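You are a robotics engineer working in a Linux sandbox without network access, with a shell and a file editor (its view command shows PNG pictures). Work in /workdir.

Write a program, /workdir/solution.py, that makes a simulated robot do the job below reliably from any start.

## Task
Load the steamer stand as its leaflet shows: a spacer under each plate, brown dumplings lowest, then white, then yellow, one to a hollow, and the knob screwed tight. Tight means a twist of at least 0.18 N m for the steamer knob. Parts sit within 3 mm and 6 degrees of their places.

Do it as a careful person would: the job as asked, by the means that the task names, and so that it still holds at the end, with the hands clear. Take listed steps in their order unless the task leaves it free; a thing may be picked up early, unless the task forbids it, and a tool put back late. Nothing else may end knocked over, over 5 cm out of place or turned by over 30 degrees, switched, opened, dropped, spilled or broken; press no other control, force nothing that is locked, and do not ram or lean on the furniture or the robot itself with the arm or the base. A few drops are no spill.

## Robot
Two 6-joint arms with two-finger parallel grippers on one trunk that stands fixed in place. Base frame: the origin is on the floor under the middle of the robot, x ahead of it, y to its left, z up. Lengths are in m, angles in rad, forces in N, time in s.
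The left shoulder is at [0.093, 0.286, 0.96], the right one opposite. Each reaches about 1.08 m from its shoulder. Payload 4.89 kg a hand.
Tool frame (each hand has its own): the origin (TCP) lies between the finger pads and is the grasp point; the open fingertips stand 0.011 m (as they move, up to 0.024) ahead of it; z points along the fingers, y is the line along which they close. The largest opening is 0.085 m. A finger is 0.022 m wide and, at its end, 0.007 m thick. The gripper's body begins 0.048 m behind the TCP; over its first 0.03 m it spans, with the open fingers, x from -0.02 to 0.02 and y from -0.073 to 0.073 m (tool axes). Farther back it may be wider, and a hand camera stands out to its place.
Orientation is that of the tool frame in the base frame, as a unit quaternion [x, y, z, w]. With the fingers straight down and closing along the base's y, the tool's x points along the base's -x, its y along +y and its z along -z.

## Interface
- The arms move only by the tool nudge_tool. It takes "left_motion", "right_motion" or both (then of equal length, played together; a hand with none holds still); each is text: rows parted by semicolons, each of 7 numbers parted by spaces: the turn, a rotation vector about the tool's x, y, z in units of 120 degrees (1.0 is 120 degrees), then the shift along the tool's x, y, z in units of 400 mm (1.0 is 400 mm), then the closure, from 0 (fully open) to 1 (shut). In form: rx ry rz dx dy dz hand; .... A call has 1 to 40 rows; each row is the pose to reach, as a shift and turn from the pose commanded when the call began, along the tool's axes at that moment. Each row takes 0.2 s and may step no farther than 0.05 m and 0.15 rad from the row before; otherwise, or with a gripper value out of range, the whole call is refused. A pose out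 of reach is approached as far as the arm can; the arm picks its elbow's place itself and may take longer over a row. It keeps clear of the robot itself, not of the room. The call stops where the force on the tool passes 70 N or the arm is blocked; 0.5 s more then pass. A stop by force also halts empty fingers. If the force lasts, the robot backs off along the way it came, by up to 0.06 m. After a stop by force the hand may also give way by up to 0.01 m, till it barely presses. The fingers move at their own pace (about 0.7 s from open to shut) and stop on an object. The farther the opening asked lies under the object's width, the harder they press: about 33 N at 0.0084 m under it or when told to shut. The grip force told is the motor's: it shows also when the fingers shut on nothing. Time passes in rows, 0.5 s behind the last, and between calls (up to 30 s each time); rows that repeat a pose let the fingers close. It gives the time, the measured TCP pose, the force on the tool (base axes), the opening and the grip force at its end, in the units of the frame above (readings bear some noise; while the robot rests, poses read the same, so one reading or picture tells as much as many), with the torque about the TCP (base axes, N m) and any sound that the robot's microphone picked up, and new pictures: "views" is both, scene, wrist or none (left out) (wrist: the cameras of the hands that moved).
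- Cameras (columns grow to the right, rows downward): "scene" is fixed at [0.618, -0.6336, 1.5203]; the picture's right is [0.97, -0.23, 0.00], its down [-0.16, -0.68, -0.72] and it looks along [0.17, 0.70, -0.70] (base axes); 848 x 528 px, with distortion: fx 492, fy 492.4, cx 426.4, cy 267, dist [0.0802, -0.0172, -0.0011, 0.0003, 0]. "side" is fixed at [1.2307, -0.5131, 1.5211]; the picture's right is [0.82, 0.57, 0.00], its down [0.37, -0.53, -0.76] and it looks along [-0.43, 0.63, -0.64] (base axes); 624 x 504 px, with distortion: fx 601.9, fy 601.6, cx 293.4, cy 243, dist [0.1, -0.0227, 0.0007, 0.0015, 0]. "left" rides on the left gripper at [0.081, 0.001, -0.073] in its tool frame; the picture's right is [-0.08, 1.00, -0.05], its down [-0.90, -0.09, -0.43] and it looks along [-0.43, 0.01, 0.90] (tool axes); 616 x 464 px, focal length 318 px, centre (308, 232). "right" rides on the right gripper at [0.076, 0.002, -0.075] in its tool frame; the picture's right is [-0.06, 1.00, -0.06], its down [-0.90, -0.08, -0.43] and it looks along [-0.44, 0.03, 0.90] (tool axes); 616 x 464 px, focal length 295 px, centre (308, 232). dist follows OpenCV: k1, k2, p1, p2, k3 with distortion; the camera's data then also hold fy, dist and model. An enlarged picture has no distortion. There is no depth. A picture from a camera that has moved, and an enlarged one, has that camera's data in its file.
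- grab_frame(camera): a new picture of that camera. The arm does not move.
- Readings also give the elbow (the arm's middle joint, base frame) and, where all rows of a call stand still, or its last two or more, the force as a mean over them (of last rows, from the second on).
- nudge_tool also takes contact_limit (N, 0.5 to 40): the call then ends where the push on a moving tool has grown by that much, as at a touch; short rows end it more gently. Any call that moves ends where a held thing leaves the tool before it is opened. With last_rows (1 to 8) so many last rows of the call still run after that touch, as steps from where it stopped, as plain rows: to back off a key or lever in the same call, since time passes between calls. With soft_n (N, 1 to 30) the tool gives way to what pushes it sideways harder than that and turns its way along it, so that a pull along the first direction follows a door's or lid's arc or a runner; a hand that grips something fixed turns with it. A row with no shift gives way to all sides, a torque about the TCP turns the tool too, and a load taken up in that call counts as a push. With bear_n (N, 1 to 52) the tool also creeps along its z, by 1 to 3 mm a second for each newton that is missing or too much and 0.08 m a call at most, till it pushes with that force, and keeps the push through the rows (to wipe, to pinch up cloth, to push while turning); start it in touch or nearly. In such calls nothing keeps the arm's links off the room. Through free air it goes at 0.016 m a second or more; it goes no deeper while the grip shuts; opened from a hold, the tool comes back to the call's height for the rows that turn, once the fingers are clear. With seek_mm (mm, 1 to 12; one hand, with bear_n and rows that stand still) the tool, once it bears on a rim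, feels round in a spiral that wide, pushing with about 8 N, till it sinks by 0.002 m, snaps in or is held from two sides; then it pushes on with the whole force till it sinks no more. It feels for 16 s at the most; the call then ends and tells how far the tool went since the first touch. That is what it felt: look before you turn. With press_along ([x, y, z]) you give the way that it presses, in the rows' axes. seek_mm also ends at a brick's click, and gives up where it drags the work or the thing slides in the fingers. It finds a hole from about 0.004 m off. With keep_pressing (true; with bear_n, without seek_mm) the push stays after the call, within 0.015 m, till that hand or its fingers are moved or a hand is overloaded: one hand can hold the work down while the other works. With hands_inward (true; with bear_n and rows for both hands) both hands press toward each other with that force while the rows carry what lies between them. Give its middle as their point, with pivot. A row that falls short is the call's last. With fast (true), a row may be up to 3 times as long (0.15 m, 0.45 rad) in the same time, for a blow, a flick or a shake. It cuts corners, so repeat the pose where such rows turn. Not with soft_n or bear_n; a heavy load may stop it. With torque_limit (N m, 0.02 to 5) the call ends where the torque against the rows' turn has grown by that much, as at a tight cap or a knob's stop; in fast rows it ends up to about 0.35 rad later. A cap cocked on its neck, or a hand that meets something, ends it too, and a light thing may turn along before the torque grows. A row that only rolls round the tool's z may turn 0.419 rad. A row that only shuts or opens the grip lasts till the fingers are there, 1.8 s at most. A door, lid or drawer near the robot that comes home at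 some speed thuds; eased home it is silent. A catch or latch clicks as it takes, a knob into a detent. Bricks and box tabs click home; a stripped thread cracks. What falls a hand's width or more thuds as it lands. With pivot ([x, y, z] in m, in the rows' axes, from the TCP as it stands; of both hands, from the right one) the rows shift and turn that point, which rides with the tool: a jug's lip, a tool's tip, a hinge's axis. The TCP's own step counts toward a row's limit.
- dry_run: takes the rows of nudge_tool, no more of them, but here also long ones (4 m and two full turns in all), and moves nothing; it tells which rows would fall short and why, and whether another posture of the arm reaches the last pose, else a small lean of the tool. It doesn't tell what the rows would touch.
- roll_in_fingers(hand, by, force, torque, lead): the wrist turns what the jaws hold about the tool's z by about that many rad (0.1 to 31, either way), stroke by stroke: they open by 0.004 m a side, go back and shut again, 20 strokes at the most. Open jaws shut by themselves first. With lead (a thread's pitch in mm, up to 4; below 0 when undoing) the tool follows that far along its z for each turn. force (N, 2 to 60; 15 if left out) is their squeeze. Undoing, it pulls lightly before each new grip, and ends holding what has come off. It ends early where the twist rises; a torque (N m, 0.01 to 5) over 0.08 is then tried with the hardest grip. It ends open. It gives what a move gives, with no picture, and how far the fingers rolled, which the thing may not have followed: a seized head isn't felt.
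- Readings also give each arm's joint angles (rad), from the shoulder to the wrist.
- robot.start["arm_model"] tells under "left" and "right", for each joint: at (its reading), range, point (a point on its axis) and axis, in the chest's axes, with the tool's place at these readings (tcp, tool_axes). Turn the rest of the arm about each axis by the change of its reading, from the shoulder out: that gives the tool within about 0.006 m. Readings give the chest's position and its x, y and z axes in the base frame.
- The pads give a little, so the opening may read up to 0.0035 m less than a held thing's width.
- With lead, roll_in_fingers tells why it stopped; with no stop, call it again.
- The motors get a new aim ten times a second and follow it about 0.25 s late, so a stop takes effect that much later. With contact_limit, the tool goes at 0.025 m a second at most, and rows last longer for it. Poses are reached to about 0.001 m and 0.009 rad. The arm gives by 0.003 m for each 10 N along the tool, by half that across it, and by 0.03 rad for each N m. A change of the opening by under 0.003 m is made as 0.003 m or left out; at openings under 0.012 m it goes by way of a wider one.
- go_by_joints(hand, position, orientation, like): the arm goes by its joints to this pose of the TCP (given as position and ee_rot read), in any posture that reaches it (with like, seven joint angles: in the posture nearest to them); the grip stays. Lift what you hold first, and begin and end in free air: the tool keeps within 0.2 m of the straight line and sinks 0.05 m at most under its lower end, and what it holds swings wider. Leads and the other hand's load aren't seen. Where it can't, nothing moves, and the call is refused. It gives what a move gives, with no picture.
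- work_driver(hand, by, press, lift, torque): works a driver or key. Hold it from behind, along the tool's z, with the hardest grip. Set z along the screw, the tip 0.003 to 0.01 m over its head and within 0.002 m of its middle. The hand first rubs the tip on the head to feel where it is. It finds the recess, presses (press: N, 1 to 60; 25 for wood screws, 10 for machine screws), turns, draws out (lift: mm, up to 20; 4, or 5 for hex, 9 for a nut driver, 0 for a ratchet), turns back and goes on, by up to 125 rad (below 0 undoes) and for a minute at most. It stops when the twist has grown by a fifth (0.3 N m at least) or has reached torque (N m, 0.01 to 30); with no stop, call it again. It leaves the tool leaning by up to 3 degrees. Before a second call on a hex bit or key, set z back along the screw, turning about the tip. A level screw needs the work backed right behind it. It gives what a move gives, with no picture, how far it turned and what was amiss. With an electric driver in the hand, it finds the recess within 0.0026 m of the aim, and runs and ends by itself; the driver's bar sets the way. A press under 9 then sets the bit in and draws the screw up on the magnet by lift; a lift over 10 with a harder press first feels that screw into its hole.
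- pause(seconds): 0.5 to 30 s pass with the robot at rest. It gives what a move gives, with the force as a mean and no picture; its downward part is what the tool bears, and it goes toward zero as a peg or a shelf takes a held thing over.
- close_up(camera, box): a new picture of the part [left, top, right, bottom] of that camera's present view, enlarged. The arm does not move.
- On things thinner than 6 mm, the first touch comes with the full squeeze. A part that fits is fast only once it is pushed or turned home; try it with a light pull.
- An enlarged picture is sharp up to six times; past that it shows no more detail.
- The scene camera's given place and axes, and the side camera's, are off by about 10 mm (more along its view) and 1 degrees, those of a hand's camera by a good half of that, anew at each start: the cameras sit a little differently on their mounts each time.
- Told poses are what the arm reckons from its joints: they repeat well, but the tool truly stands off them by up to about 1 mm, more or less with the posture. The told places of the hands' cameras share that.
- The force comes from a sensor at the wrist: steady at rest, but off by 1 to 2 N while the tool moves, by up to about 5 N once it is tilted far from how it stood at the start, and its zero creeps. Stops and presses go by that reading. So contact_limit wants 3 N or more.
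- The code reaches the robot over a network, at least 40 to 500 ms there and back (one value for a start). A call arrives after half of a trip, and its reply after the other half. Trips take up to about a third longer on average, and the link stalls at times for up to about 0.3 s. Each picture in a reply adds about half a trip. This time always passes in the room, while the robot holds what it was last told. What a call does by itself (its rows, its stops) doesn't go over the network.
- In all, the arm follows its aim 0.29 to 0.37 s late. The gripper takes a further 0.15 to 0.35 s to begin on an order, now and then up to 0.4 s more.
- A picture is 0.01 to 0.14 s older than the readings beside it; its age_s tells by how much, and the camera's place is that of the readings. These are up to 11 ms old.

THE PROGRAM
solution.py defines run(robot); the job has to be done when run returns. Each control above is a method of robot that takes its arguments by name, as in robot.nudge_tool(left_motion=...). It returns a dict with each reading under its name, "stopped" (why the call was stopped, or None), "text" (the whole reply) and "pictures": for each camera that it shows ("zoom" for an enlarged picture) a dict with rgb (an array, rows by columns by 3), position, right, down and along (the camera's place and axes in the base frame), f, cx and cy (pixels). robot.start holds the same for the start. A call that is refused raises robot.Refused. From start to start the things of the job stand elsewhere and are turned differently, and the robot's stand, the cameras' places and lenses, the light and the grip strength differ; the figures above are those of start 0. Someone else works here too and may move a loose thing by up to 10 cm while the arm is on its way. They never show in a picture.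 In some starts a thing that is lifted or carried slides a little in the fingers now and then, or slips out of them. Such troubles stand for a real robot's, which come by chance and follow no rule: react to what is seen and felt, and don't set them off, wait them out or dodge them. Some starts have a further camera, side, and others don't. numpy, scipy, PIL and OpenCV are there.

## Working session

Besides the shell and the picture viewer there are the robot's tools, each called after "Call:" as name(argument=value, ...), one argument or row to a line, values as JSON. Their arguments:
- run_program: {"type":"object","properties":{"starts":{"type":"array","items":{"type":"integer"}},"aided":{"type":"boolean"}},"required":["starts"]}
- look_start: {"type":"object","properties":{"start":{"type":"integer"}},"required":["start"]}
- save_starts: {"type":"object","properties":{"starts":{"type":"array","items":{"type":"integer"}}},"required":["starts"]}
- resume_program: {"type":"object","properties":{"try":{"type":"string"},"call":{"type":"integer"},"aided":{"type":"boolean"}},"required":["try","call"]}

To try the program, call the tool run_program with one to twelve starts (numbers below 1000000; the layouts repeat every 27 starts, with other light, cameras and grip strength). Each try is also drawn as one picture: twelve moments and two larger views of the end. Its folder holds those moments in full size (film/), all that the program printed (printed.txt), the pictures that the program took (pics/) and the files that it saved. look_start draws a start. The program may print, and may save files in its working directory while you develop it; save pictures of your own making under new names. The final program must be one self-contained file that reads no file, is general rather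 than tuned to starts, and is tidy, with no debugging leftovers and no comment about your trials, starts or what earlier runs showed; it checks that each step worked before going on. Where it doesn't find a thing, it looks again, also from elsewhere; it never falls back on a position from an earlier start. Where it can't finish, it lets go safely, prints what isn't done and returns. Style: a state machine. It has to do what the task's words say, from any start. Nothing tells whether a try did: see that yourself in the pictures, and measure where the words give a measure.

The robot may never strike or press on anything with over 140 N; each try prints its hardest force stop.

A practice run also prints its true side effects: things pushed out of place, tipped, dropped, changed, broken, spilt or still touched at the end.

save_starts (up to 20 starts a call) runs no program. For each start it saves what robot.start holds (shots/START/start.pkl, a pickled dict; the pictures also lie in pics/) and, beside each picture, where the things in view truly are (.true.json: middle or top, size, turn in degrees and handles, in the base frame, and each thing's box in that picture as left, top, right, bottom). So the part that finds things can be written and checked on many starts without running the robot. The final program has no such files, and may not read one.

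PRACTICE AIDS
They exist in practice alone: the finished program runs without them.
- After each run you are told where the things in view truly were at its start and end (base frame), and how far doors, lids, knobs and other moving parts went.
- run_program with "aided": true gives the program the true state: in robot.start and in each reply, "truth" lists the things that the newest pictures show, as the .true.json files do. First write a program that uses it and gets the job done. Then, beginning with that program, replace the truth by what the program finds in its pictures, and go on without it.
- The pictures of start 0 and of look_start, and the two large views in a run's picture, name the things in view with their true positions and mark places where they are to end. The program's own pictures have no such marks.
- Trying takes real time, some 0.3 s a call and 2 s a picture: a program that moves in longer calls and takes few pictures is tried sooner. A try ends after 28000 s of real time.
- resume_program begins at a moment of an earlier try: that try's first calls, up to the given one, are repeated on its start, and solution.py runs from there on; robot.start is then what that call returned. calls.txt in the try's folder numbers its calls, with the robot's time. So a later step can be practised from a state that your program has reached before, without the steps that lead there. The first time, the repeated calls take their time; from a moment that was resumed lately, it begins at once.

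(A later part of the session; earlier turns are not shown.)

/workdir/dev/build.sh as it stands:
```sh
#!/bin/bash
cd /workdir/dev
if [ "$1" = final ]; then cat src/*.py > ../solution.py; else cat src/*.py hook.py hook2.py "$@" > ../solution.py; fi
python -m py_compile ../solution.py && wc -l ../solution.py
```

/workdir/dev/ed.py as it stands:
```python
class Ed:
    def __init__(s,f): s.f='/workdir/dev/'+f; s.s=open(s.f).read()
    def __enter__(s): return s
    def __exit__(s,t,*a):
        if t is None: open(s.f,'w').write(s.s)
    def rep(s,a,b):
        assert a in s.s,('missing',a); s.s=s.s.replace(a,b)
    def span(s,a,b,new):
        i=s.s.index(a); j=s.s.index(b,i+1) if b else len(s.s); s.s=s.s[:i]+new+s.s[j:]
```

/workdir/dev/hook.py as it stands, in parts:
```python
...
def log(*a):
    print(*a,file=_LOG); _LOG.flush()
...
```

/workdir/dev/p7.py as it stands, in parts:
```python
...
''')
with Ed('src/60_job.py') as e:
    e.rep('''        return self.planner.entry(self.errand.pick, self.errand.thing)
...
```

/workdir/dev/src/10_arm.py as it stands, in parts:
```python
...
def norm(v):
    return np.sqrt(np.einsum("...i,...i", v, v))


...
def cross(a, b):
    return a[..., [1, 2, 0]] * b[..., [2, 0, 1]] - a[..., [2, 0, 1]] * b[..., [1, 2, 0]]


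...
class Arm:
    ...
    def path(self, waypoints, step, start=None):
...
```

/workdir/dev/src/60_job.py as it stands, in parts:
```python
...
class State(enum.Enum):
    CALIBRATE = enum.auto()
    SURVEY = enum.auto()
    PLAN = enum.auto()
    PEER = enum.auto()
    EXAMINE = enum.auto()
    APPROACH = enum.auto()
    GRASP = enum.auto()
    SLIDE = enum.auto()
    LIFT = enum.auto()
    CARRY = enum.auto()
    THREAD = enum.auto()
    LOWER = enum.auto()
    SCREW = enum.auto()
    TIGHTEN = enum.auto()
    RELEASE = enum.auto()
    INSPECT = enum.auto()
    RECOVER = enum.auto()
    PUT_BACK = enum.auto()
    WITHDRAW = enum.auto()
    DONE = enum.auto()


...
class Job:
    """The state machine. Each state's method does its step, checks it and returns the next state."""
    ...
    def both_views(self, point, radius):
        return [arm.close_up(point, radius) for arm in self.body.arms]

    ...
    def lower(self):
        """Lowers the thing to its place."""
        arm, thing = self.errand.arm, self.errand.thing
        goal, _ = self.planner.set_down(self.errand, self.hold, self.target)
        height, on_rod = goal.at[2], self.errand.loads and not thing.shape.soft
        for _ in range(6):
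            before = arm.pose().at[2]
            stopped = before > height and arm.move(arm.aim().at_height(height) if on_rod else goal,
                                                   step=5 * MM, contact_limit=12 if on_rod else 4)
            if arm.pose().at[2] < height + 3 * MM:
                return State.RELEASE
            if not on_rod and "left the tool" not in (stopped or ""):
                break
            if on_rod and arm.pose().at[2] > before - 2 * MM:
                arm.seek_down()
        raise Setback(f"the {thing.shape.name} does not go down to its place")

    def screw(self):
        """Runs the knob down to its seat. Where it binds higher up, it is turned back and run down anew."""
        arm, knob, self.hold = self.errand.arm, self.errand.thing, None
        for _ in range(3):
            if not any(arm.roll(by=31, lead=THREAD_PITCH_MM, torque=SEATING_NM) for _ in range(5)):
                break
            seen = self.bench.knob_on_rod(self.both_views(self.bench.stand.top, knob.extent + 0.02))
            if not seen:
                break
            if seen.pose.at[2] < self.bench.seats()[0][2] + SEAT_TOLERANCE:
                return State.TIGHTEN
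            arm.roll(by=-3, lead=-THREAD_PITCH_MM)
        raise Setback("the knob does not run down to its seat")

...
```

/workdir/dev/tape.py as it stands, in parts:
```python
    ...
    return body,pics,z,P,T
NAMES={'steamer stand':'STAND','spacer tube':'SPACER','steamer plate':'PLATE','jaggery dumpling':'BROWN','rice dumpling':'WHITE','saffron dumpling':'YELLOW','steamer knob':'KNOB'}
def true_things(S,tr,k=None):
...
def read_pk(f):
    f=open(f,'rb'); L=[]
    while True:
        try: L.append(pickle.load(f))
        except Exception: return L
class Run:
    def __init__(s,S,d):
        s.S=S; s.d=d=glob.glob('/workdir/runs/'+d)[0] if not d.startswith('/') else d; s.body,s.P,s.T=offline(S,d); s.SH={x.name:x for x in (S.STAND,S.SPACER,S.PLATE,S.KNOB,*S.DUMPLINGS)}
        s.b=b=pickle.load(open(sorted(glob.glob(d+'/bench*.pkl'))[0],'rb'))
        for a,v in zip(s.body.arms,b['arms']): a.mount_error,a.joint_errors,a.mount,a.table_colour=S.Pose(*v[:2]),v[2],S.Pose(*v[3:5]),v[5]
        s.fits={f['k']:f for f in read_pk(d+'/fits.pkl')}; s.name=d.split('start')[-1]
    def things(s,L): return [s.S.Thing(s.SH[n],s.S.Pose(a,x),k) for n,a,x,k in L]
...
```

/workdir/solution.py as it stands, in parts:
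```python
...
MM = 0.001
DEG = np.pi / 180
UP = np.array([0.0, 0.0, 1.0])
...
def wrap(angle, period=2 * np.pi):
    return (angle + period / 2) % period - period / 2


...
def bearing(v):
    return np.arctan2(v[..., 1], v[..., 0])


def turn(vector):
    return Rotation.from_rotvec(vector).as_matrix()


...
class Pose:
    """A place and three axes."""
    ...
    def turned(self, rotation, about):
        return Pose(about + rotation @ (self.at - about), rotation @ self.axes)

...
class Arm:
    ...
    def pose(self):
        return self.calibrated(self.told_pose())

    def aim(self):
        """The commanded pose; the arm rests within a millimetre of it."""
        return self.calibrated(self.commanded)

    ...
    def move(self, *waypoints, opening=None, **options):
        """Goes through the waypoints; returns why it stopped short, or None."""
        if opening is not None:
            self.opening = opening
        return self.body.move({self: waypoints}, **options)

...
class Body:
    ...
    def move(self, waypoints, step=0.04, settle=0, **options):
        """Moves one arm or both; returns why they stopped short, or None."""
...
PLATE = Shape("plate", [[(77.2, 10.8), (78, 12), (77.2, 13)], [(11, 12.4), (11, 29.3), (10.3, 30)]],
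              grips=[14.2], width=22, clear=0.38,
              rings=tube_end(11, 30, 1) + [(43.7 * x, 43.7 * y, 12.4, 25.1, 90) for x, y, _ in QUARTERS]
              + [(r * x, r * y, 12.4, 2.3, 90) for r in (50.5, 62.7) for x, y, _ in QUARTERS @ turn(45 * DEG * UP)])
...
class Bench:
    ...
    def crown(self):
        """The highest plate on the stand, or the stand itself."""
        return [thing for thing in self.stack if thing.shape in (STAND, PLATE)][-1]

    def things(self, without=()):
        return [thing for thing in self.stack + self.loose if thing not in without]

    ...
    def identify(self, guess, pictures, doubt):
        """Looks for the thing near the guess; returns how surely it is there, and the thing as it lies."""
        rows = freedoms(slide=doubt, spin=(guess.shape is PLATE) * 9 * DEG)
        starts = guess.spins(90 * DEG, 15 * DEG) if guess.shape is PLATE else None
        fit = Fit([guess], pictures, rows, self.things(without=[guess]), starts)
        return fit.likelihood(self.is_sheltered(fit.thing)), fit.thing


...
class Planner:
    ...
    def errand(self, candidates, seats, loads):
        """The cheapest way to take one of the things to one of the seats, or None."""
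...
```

View /workdir/pics/a.png

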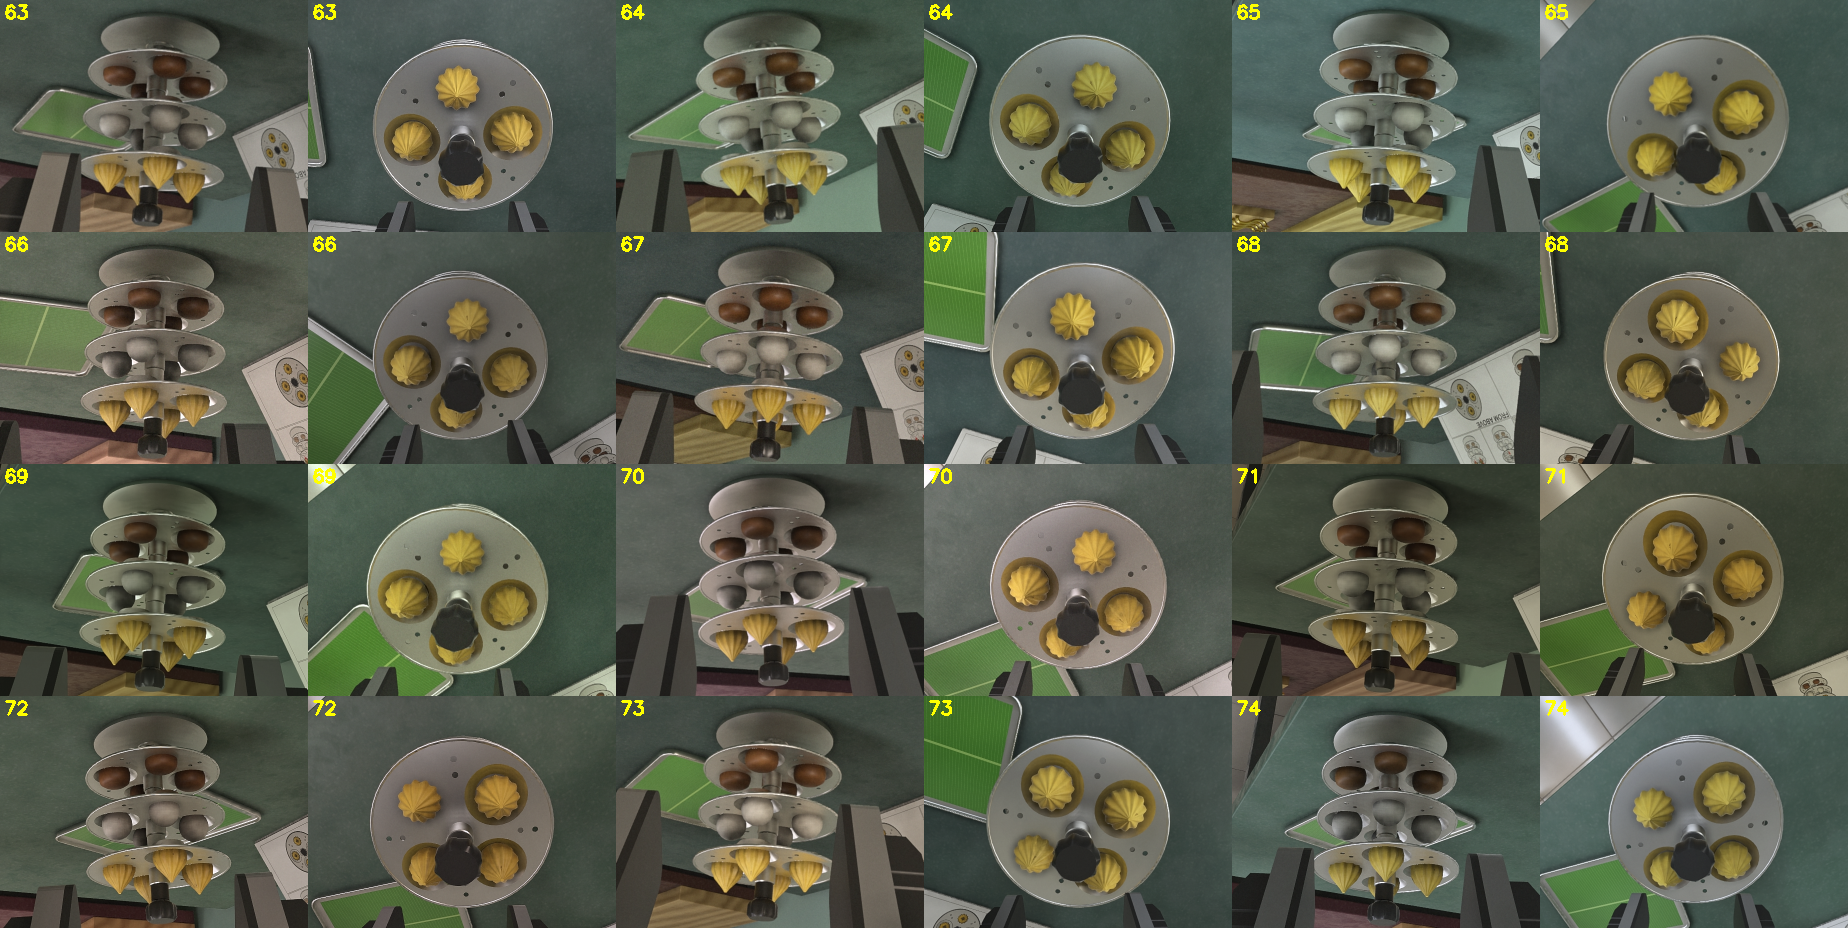

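```bash
cd /workdir/dev; cat > t54.py <<'EOF'
import cv2,glob,sys,numpy as np,os,json
ims=[]
for d in sorted(sum((glob.glob('/workdir/runs/'+a) for a in sys.argv[1:]),[])):
    best=None
    for f in glob.glob(d+'/pics/0[0-9][0-9]_left.png')+glob.glob(d+'/pics/0[0-9][0-9]_right.png'):
        im=cv2.imread(f); g=im.min(2); s=(g>0.6*np.percentile(g,99.5)+0.4*np.percentile(g,20)).mean()*np.percentile(g,85)
        if not best or s>best[0]: best=s,im,f
    print(best[2]); ims.append(cv2.resize(best[1][::-1,::-1],None,fx=1.5,fy=1.5,interpolation=cv2.INTER_CUBIC))
cv2.imwrite('/workdir/pics/a.png',np.vstack([np.hstack(ims[i:i+2]) for i in range(0,len(ims),2)]))
EOF
python t54.py '043*7[0134]'; ls ../runs | head -12; ls ../runs/001*/pics | head -30
```

```text
/workdir/runs/043_start70/pics/025_right.png
/workdir/runs/043_start71/pics/024_left.png
/workdir/runs/043_start73/pics/030_left.png
/workdir/runs/043_start74/pics/022_right.png
003_start6
004_start6
005_start6
006_start17
006_start41
006_start6
007_start6
008_start0
008_start15
008_start17
008_start20
008_start24ls: cannot access '../runs/001*/pics': No such file or directory
```

View /workdir/pics/a.png

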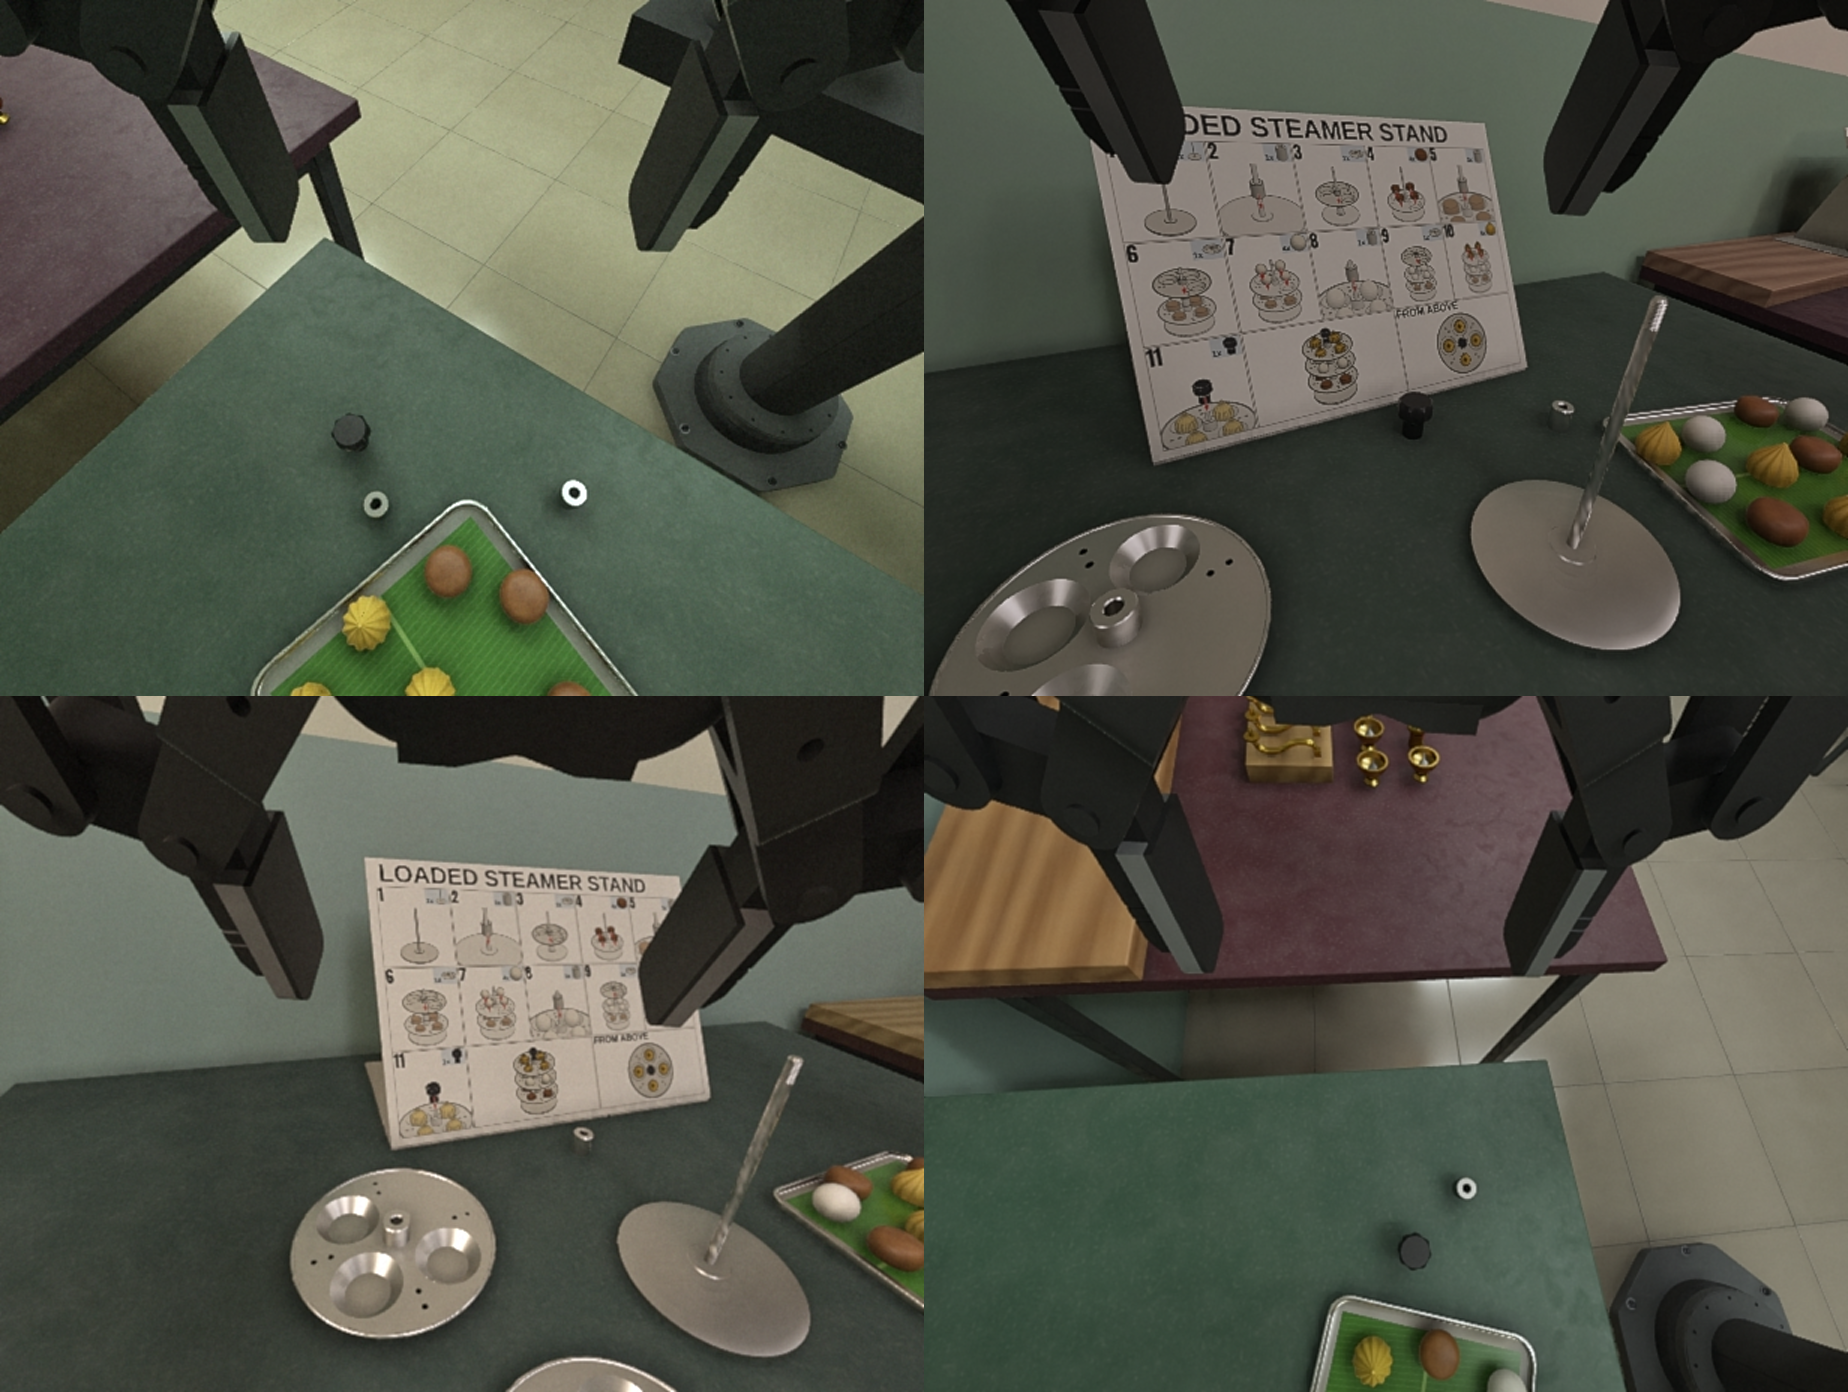

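```bash
cd /workdir/dev; cat > t55.py <<'EOF'
from tape import *
for d in sorted(glob.glob('/workdir/runs/'+sys.argv[1])):
    if not os.path.exists(d+'/fits.pkl'): continue
    F=read_pk(d+'/fits.pkl')
    for f in F[::-1]:
        P=sorted([t for t in f['truth'] or [] if t['name']=='steamer plate'],key=lambda t:t['centre'][2])
        if len(P)==3: break
    else: continue
    if P[2]['centre'][2]-P[0]['centre'][2]<0.09 or np.linalg.norm(np.subtract(P[2]['centre'],P[0]['centre'])[:2])>0.01: continue
    y=np.array([t['yaw'] for t in P]); print(os.path.basename(d),(np.diff(y)+45)%90-45,end='; ')
EOF
python t55.py '0[234]*'
```

```text
022_start1 [-1.  1.]; 028_start10 [0. 0.]; 028_start11 [0. 0.]; 028_start12 [-1. -1.]; 028_start13 [0. 0.]; 028_start17 [0. 0.]; 028_start4 [5. 0.]; 031_start12 [-1.  0.]; 031_start14 [1. 2.]; 031_start16 [0. 0.]; 032_start21 [ 0. -1.]; 032_start23 [1. 1.]; 032_start26 [0. 1.]; 033_start28 [0. 0.]; 035_start42 [-1.  1.]; 035_start43 [-1.  0.]; 035_start44 [0. 0.]; 037_start45 [-1.  0.]; 037_start46 [-1.  1.]; 037_start47 [0. 0.]; 037_start48 [0. 6.]; 037_start52 [5. 0.]; 037_start53 [ 0. -2.]; 037_start54 [ 0. -1.]; 037_start56 [0. 0.]; 038_start51 [0. 1.]; 038_start54 [ 2. -4.]; 039_start49 [ 0. -1.]; 039_start50 [0. 0.]; 039_start56 [12.  0.]; 040_start55 [0. 0.]; 040_start56 [9. 0.]; 040_start57 [-1.  0.]; 040_start58 [0. 0.]; 041_start60 [ 0. -7.]; 041_start61 [1. 0.]; 041_start62 [-1.  0.]; 
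```

```bash
cd /workdir/dev; cat > t56.py <<'EOF'
from tape import *
w=lambda a:(a+45)%90-45
def yaw(x): return np.degrees(np.arctan2(x[1,0]-x[0,1],x[0,0]+x[1,1]))
for a in sys.argv[1:]:
    d,lv=a.split(':'); d=glob.glob('/workdir/runs/'+d)[0]; F=read_pk(d+'/fits.pkl'); print(a); out=[]
    ks=[i for i,f in enumerate(F) if f['state']=='inspect' and f['things'][0][0]=='stand' and f['things'][-1][0]=='plate' and sum(t[0]=='plate' for t in f['things'])==int(lv)]
    i1=ks[-1]; i0=max(i for i in range(i1) if F[i]['state']=='approach')
    for f in F[i0:i1+3]:
        P=[(t0,t) for t0,t in zip(f['things'],f['out']) if t[0]=='plate']
        if not P: continue
        t0,t=P[-1]; T=[x for x in f['truth'] if x['name']=='steamer plate']
        x=min(T,key=lambda x:np.linalg.norm(np.array(x['centre'])-t[1]-[0,0,.015]))
        out.append('%d %s %s q%.2f in %.0f out %.0f true %.0f'%(f['k'],f['state'][:4],f['things'][0][0][0],f['q'],w(yaw(t0[2])),w(yaw(t[2])),w(x['yaw'])))
    print('  '+'\n  '.join(out))
EOF
python t56.py '037*48:3' '039*56:2' '040*56:2' '041*60:3' '037*52:2'
```

```text
037*48:3
  215 appr p q0.68 in -39 out -39 true -39
  216 gras p q0.59 in -39 out -39 true -39
  217 gras p q0.55 in -39 out -39 true -39
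  218 gras p q0.62 in -39 out -39 true -39
  219 gras p q0.62 in -39 out -39 true -39
  220 carr p q0.59 in 15 out 15 true 15
  221 carr p q0.59 in 15 out 15 true 15
  222 carr s q0.67 in 15 out 15 true 15
  223 insp s q0.48 in 15 out 21 true 21
  224 insp p q0.59 in 21 out 21 true 21
039*56:2
  170 appr p q0.70 in -5 out -5 true -5
  171 gras p q0.61 in -5 out -5 true -5
  172 gras p q0.55 in -5 out -5 true -5
  173 lift p q0.68 in -5 out -5 true -5
  174 lift p q0.69 in -5 out -5 true -5
  175 carr p q0.66 in -15 out -15 true -15
  176 carr p q0.66 in -15 out -15 true -15
  177 carr s q0.68 in -15 out -15 true -15
  178 insp s q0.55 in -15 out -3 true -3
  179 insp p q0.66 in -2 out -3 true -3
040*56:2
  120 appr p q0.70 in -5 out -5 true -5
  121 gras p q0.60 in -5 out -5 true -5
  122 gras p q0.52 in -5 out -5 true -5
  123 lift p q0.69 in -5 out -5 true -5
  124 lift p q0.69 in -5 out -5 true -5
  125 carr p q0.61 in 0 out 2 true 2
  126 carr p q0.66 in 0 out 3 true 2
  127 carr s q0.68 in 0 out 0 true 0
  128 insp s q0.55 in 0 out 10 true 10
  129 insp p q0.68 in 10 out 10 true 10
041*60:3
  278 appr p q0.67 in 45 out 45 true -45
  279 gras p q0.57 in 45 out 45 true -45
  280 gras p q0.54 in 45 out 45 true -45
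  281 lift p q0.61 in 45 out 45 true 44
  282 lift p q0.61 in 45 out 45 true 44
  283 carr p q0.56 in 4 out 4 true 4
  284 carr p q0.56 in 4 out 4 true 4
  285 carr s q0.60 in 5 out 5 true 4
  286 insp s q0.49 in 5 out -2 true -2
  287 insp p q0.64 in -2 out -2 true -2
037*52:2
  142 appr p q0.65 in -29 out -29 true -29
  143 gras p q0.61 in -29 out -29 true -29
  144 gras p q0.58 in -29 out -29 true -29
  145 gras p q0.64 in -28 out -29 true -29
  146 gras p q0.64 in -28 out -29 true -29
  147 carr p q0.64 in -45 out -45 true -45
  148 carr p q0.64 in -45 out -45 true -45
  149 carr s q0.69 in 45 out 45 true -45
  150 insp s q0.54 in 45 out -38 true -38
  151 insp p q0.65 in -38 out -38 true -38
```

```bash
cd /workdir/dev; cat > t57.py <<'EOF'
from tape import *
import re
from scipy.spatial.transform import Rotation as Ro
np.set_printoptions(precision=1,suppress=True,linewidth=200)
w=lambda a:(a+45)%90-45
rows=[]
for d in sorted(glob.glob('/workdir/runs/'+sys.argv[1])):
    if not os.path.exists(d+'/fits.pkl'): continue
    F=read_pk(d+'/fits.pkl'); T=read_pk(d+'/tape.pkl'); L=[(m[1],int(m[2])) for m in re.finditer(r'^([A-Z_]+)  #(\d+)',open(d+'/log.txt').read(),re.M)]
    for i,f in enumerate(F):
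        if not(f['state']=='inspect' and f['things'][0][0]=='stand' and f['things'][-1][0]=='plate' and f['truth']): continue
        g=[g for g in F[:i] if g['state']=='carry' and g['things'][0][0]=='plate'][-1]
        def ty(f): return min([x for x in f['truth'] if x['name']=='steamer plate'],key=lambda x:np.linalg.norm(np.array(x['centre'])-f['out'][-1][1]-[0,0,.015]))['yaw']
        n=f['pics'][0]; nr=max(k for s,k in L if s=='RELEASE' and k<n); nt=max(k for s,k in L if s=='THREAD' and k<n)
        arm='left' if 'left_motion' in T[nr+1][2] else 'right'
        a,b=T[nr][3],T[nr+1][3]
        R=Ro.from_quat(a[arm+'_ee_rot']).as_matrix(); y=R[:,1]; x=np.cross(y,[0,0,1]); A=np.array([x,y,[0,0,1]])
        df=A@(np.array(a[arm+'_ft_force'])-b[arm+'_ft_force']); dt=A@(np.array(a[arm+'_ft_torque'])-b[arm+'_ft_torque']); dp=A@(np.array(b[arm+'_position'])-a[arm+'_position'])*1e3
        rows.append((abs(w(ty(f)-ty(g))),'%s L%d spin %.0f F %s T %s dp %s calls %d'%(os.path.basename(d),sum(t[0]=='plate' for t in f['things']),w(ty(f)-ty(g)),df,dt*100,dp,nr-nt)))
rows.sort(reverse=True); print(len(rows),np.bincount([int(r[0]) for r in rows]))
for r in rows[:16]+rows[16::6]: print(r[1])
EOF
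python t57.py '0[34][01789]*'
```

```text
70 [46 10  0  1  0  0  2  5  5  0  0  0  1]
039_start56 L2 spin 12 F [ 0.3 -0.5 -1.1] T [5.  3.4 6. ] dp [-0.1 -0.   0. ] calls 2
040_start56 L2 spin 8 F [-1.4 -0.1  0.1] T [4.7 7.1 1. ] dp [0.  0.  0.1] calls 2
037_start56 L1 spin 8 F [ 0.1 -0.1 -0.9] T [-2.1 -2.3  1. ] dp [ 0.  -0.2 -0.9] calls 2
037_start56 L1 spin 8 F [ 0.1 -0.1 -0.9] T [-2.1 -2.3  1. ] dp [ 0.  -0.2 -0.9] calls 2
037_start56 L1 spin 8 F [ 0.1 -0.1 -0.9] T [-2.1 -2.3  1. ] dp [ 0.  -0.2 -0.9] calls 2
037_start56 L1 spin 8 F [ 0.1 -0.1 -0.9] T [-2.1 -2.3  1. ] dp [ 0.  -0.2 -0.9] calls 2
041_start60 L1 spin -7 F [ 0.  -0.1 -0.5] T [1.5 9.7 3. ] dp [ 0.1  0.  -0.2] calls 2
041_start60 L1 spin -7 F [ 0.  -0.1 -0.5] T [1.5 9.7 3. ] dp [ 0.1  0.  -0.2] calls 2
041_start60 L1 spin -7 F [ 0.  -0.1 -0.5] T [1.5 9.7 3. ] dp [ 0.1  0.  -0.2] calls 2
041_start60 L1 spin -7 F [ 0.  -0.1 -0.5] T [1.5 9.7 3. ] dp [ 0.1  0.  -0.2] calls 2
037_start52 L2 spin 7 F [ 0.  -0.4 -1.3] T [2.6 5.9 2. ] dp [-0.   0.1  0. ] calls 2
041_start60 L3 spin -6 F [-0.3  0.3  0. ] T [-3.6 -1.7 -4. ] dp [0. 0. 0.] calls 2
037_start48 L3 spin 6 F [-0.1 -0.1 -0.4] T [ 2.8 -2.8  2. ] dp [ 0.2  0.2 -1.1] calls 2
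040_start56 L3 spin 3 F [ 0.5 -0.3 -1.3] T [3.4 6.4 1. ] dp [-0.1 -0.   0.1] calls 2
040_start58 L3 spin -1 F [2.3 0.4 0.4] T [-1.5 -7.1 -1. ] dp [-0.1  0.1 -0.3] calls 2
040_start58 L2 spin 1 F [-0.3  0.3 -0.3] T [ 0.2 -2.2  1. ] dp [-0.1 -0.1  0. ] calls 2
040_start58 L1 spin -1 F [ 0.  -0.  -1.1] T [-1.9 -0.7 -2. ] dp [-0.   0.1  0. ] calls 2
037_start47 L1 spin 1 F [ 0.4 -0.4 -0.9] T [3.9 6.8 3. ] dp [-0.1  0.1 -1. ] calls 2
041_start61 L2 spin 0 F [-0.5 -0.2 -0.6] T [0.6 3.6 1. ] dp [-0.1 -0.  -0.4] calls 2
040_start57 L2 spin 0 F [ 0.   0.2 -1. ] T [-2.5  3.3 -2. ] dp [-0.1 -0.   0. ] calls 2
039_start56 L3 spin 0 F [ 0.  -0.1 -0.1] T [-1.8 -0.8 -1. ] dp [0. 0. 0.] calls 2
038_start54 L3 spin 0 F [ 2.4 -2.  -0.5] T [-3.1 -0.6 -3. ] dp [-0.1  0.  -0.8] calls 2
037_start54 L3 spin 0 F [ 0.3 -0.2 -0.4] T [5.2 1.4 3. ] dp [-0.  -0.1 -1. ] calls 2
037_start52 L3 spin 0 F [-0.9  0.  -0.9] T [-1.  -0.3 -2. ] dp [0. 0. 0.] calls 2
037_start47 L3 spin 0 F [-0.1 -1.2  0.6] T [3.  0.5 4. ] dp [ 0.9  0.3 -0.8] calls 2
```

```bash
cd /workdir/dev; cat > t58.py <<'EOF'
from tape import *
import re
for a in sys.argv[1:]:
    d,k=a.split(':'); d=glob.glob('/workdir/runs/'+d)[0]; f=[f for f in read_pk(d+'/fits.pkl') if f['k']==int(k)][0]; T=read_pk(d+'/tape.pkl'); n=f['pics'][0]
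    L={int(m[2]):m[1] for m in re.finditer(r'^([A-Z_]+)  #(\d+)',open(d+'/log.txt').read(),re.M)}; print(a)
    for m,name,kw,rep in T[n-6:n+1]:
        P=[x for x in rep.get('truth') or [] if x['name']=='steamer plate' and np.linalg.norm((np.array(x['centre'])-f['out'][-1][1])[:2])<0.01]
        x=max(P,key=lambda x:x['centre'][2],default=None)
        print(' ',m,L.get(m-1,''),name,rep.get('time_s'),x and (x['centre'],x['yaw'],x.get('tilt')),rep.get('left_finger_gap'),rep.get('left_ft_torque'),rep.get('stopped'))
EOF
python t58.py '039*56:178' '041*60:286' '037*52:150'
```

```text
039*56:178
  495 LOWER nudge_tool 586.5 ([0.68, -0.075, 0.838], 177.0, 2) 0.0205 [-0.08, 0.06, -0.11] None
  496 RELEASE nudge_tool 587.8 ([0.68, -0.075, 0.838], 177.0, 0) 0.0319 [-0.14, 0.05, -0.17] None
  497  nudge_tool 589.5 ([0.68, -0.075, 0.838], 177.0, 0) 0.0319 [-0.11, 0.01, -0.16] None
  498 INSPECT grab_frame None ([0.68, -0.075, 0.838], 177.0, 0) None None None
  499  grab_frame None ([0.68, -0.075, 0.838], 177.0, 0) None None None
  500  grab_frame None ([0.68, -0.075, 0.838], 177.0, 0) None None None
  501  grab_frame None ([0.68, -0.075, 0.838], 177.0, 0) None None None
041*60:286
  776 THREAD nudge_tool 1145.1 ([0.756, 0.045, 0.94], -92.0, 0) 0.0211 [-0.03, 0.44, -0.11] None
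  777 LOWER nudge_tool 1147.5 ([0.756, 0.045, 0.904], -92.0, 0) 0.0211 [0.02, 0.51, -0.1] None
  778 RELEASE nudge_tool 1148.9 ([0.756, 0.045, 0.904], -92.0, 0) 0.0326 [0.06, 0.51, -0.06] None
  779  nudge_tool 1150.6 ([0.756, 0.045, 0.904], -92.0, 0) 0.0326 [0.07, 0.37, -0.03] None
  780 INSPECT grab_frame None ([0.756, 0.045, 0.904], -92.0, 0) None None None
  781  grab_frame None ([0.756, 0.045, 0.904], -92.0, 0) None None None
  782  grab_frame None ([0.756, 0.045, 0.904], -92.0, 0) None None None
037*52:150
  304  close_up None ([0.741, 0.076, 0.957], 135.0, 0) None None None
  305  nudge_tool 550.9 ([0.74, 0.076, 0.957], 135.0, 0) 0.0211 [-0.04, 0.02, -0.06] None
  306 THREAD nudge_tool 554.1 ([0.74, 0.076, 0.937], 136.0, 0) 0.0211 [0.03, 0.02, -0.01] None
  307 LOWER nudge_tool 558.6 ([0.741, 0.076, 0.848], 142.0, 0) 0.0205 [0.01, 0.08, -0.02] None
  308 RELEASE nudge_tool 560.0 ([0.741, 0.076, 0.848], 142.0, 0) 0.0319 [-0.03, 0.03, -0.04] None
  309  nudge_tool 561.9 ([0.741, 0.076, 0.848], 142.0, 0) 0.0319 [-0.02, 0.01, -0.04] None
  310 INSPECT grab_frame None ([0.741, 0.076, 0.848], 142.0, 0) None None None
```

```bash
cd /workdir/dev; cp ../solution.py final_v1.py; cat > /tmp/e.py <<'EOF'
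import sys; sys.path.insert(0,'/workdir/dev')
from ed import *
with Ed('src/60_job.py') as e:
    e.rep('''    LOWER = enum.auto()
''','''    LOWER = enum.auto()
    ALIGN = enum.auto()
''')
    e.rep('''            if arm.pose().at[2] < height + 3 * MM:
                return State.RELEASE
''','''            if arm.pose().at[2] < height + 3 * MM:
                return State.ALIGN if on_rod and thing.shape is self.bench.crown.shape else State.RELEASE
''')
    e.rep('''    def screw(self):
''','''    def align(self):
        """Turns the plate about the rod, if the hand can, till its hollows are over those of the one below."""
        bench, arm, plate = self.bench, self.errand.arm, self.errand.thing
        for _ in range(3):
            plate.pose = self.target
            quality, seen = bench.identify(plate, self.both_views(plate.middle, plate.extent + 0.01), 2 * MM)
            skew = wrap(bearing(bench.crown.pose.axes[:, 0]) - bearing(seen.pose.axes[:, 0]), 90 * DEG)
            goal = arm.aim().turned(turn(skew * UP), plate.pose.at)
            strain = self.planner.strain(arm, goal, plate, bench.things(without=[plate]))
            if quality < PLATE.clear or abs(skew) < 2 * DEG or strain == np.inf:
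                break
            arm.move(goal, settle=1, contact_limit=8)
            self.target = Pose(self.target.at, turn(skew * UP) @ seen.pose.axes)
        return State.RELEASE

    def screw(self):
''')
EOF
python /tmp/e.py; cat x4.py x5.py; cat > x8.py <<'EOF'

_SK=[10,-12]
def _align(self,f=Job.align):
    arm=self.errand.arm
    if _SK: arm.move(arm.aim().turned(turn(_SK.pop()*DEG*UP),self.target.at),settle=1,contact_limit=8); log('  INJECTED SKEW')
    return f(self)
Job.align=_align
EOF
./build.sh x8.py
```

```text
_run0=run
def run(robot):
    k=int(robot.start['left_position'][0]*1e4)%3
    _DROPS.update([{1:0.06,3:0.06,5:-0.03,9:0.06,15:0.05},{7:-0.06,10:-0.03,16:-0.02,19:0.06},{2:0.08,11:0.1,13:0.1,17:0.1,19:0.04}][k]); log('drops',_DROPS); _run0(robot)
_OFFS.update({3:(0.003,0,0),5:(0,-0.003,0),9:(0.002,0.003,0),15:(-0.003,0,0),16:(0,0.003,0),18:(0.0025,0.0025,0)})
2272 ../solution.py
```

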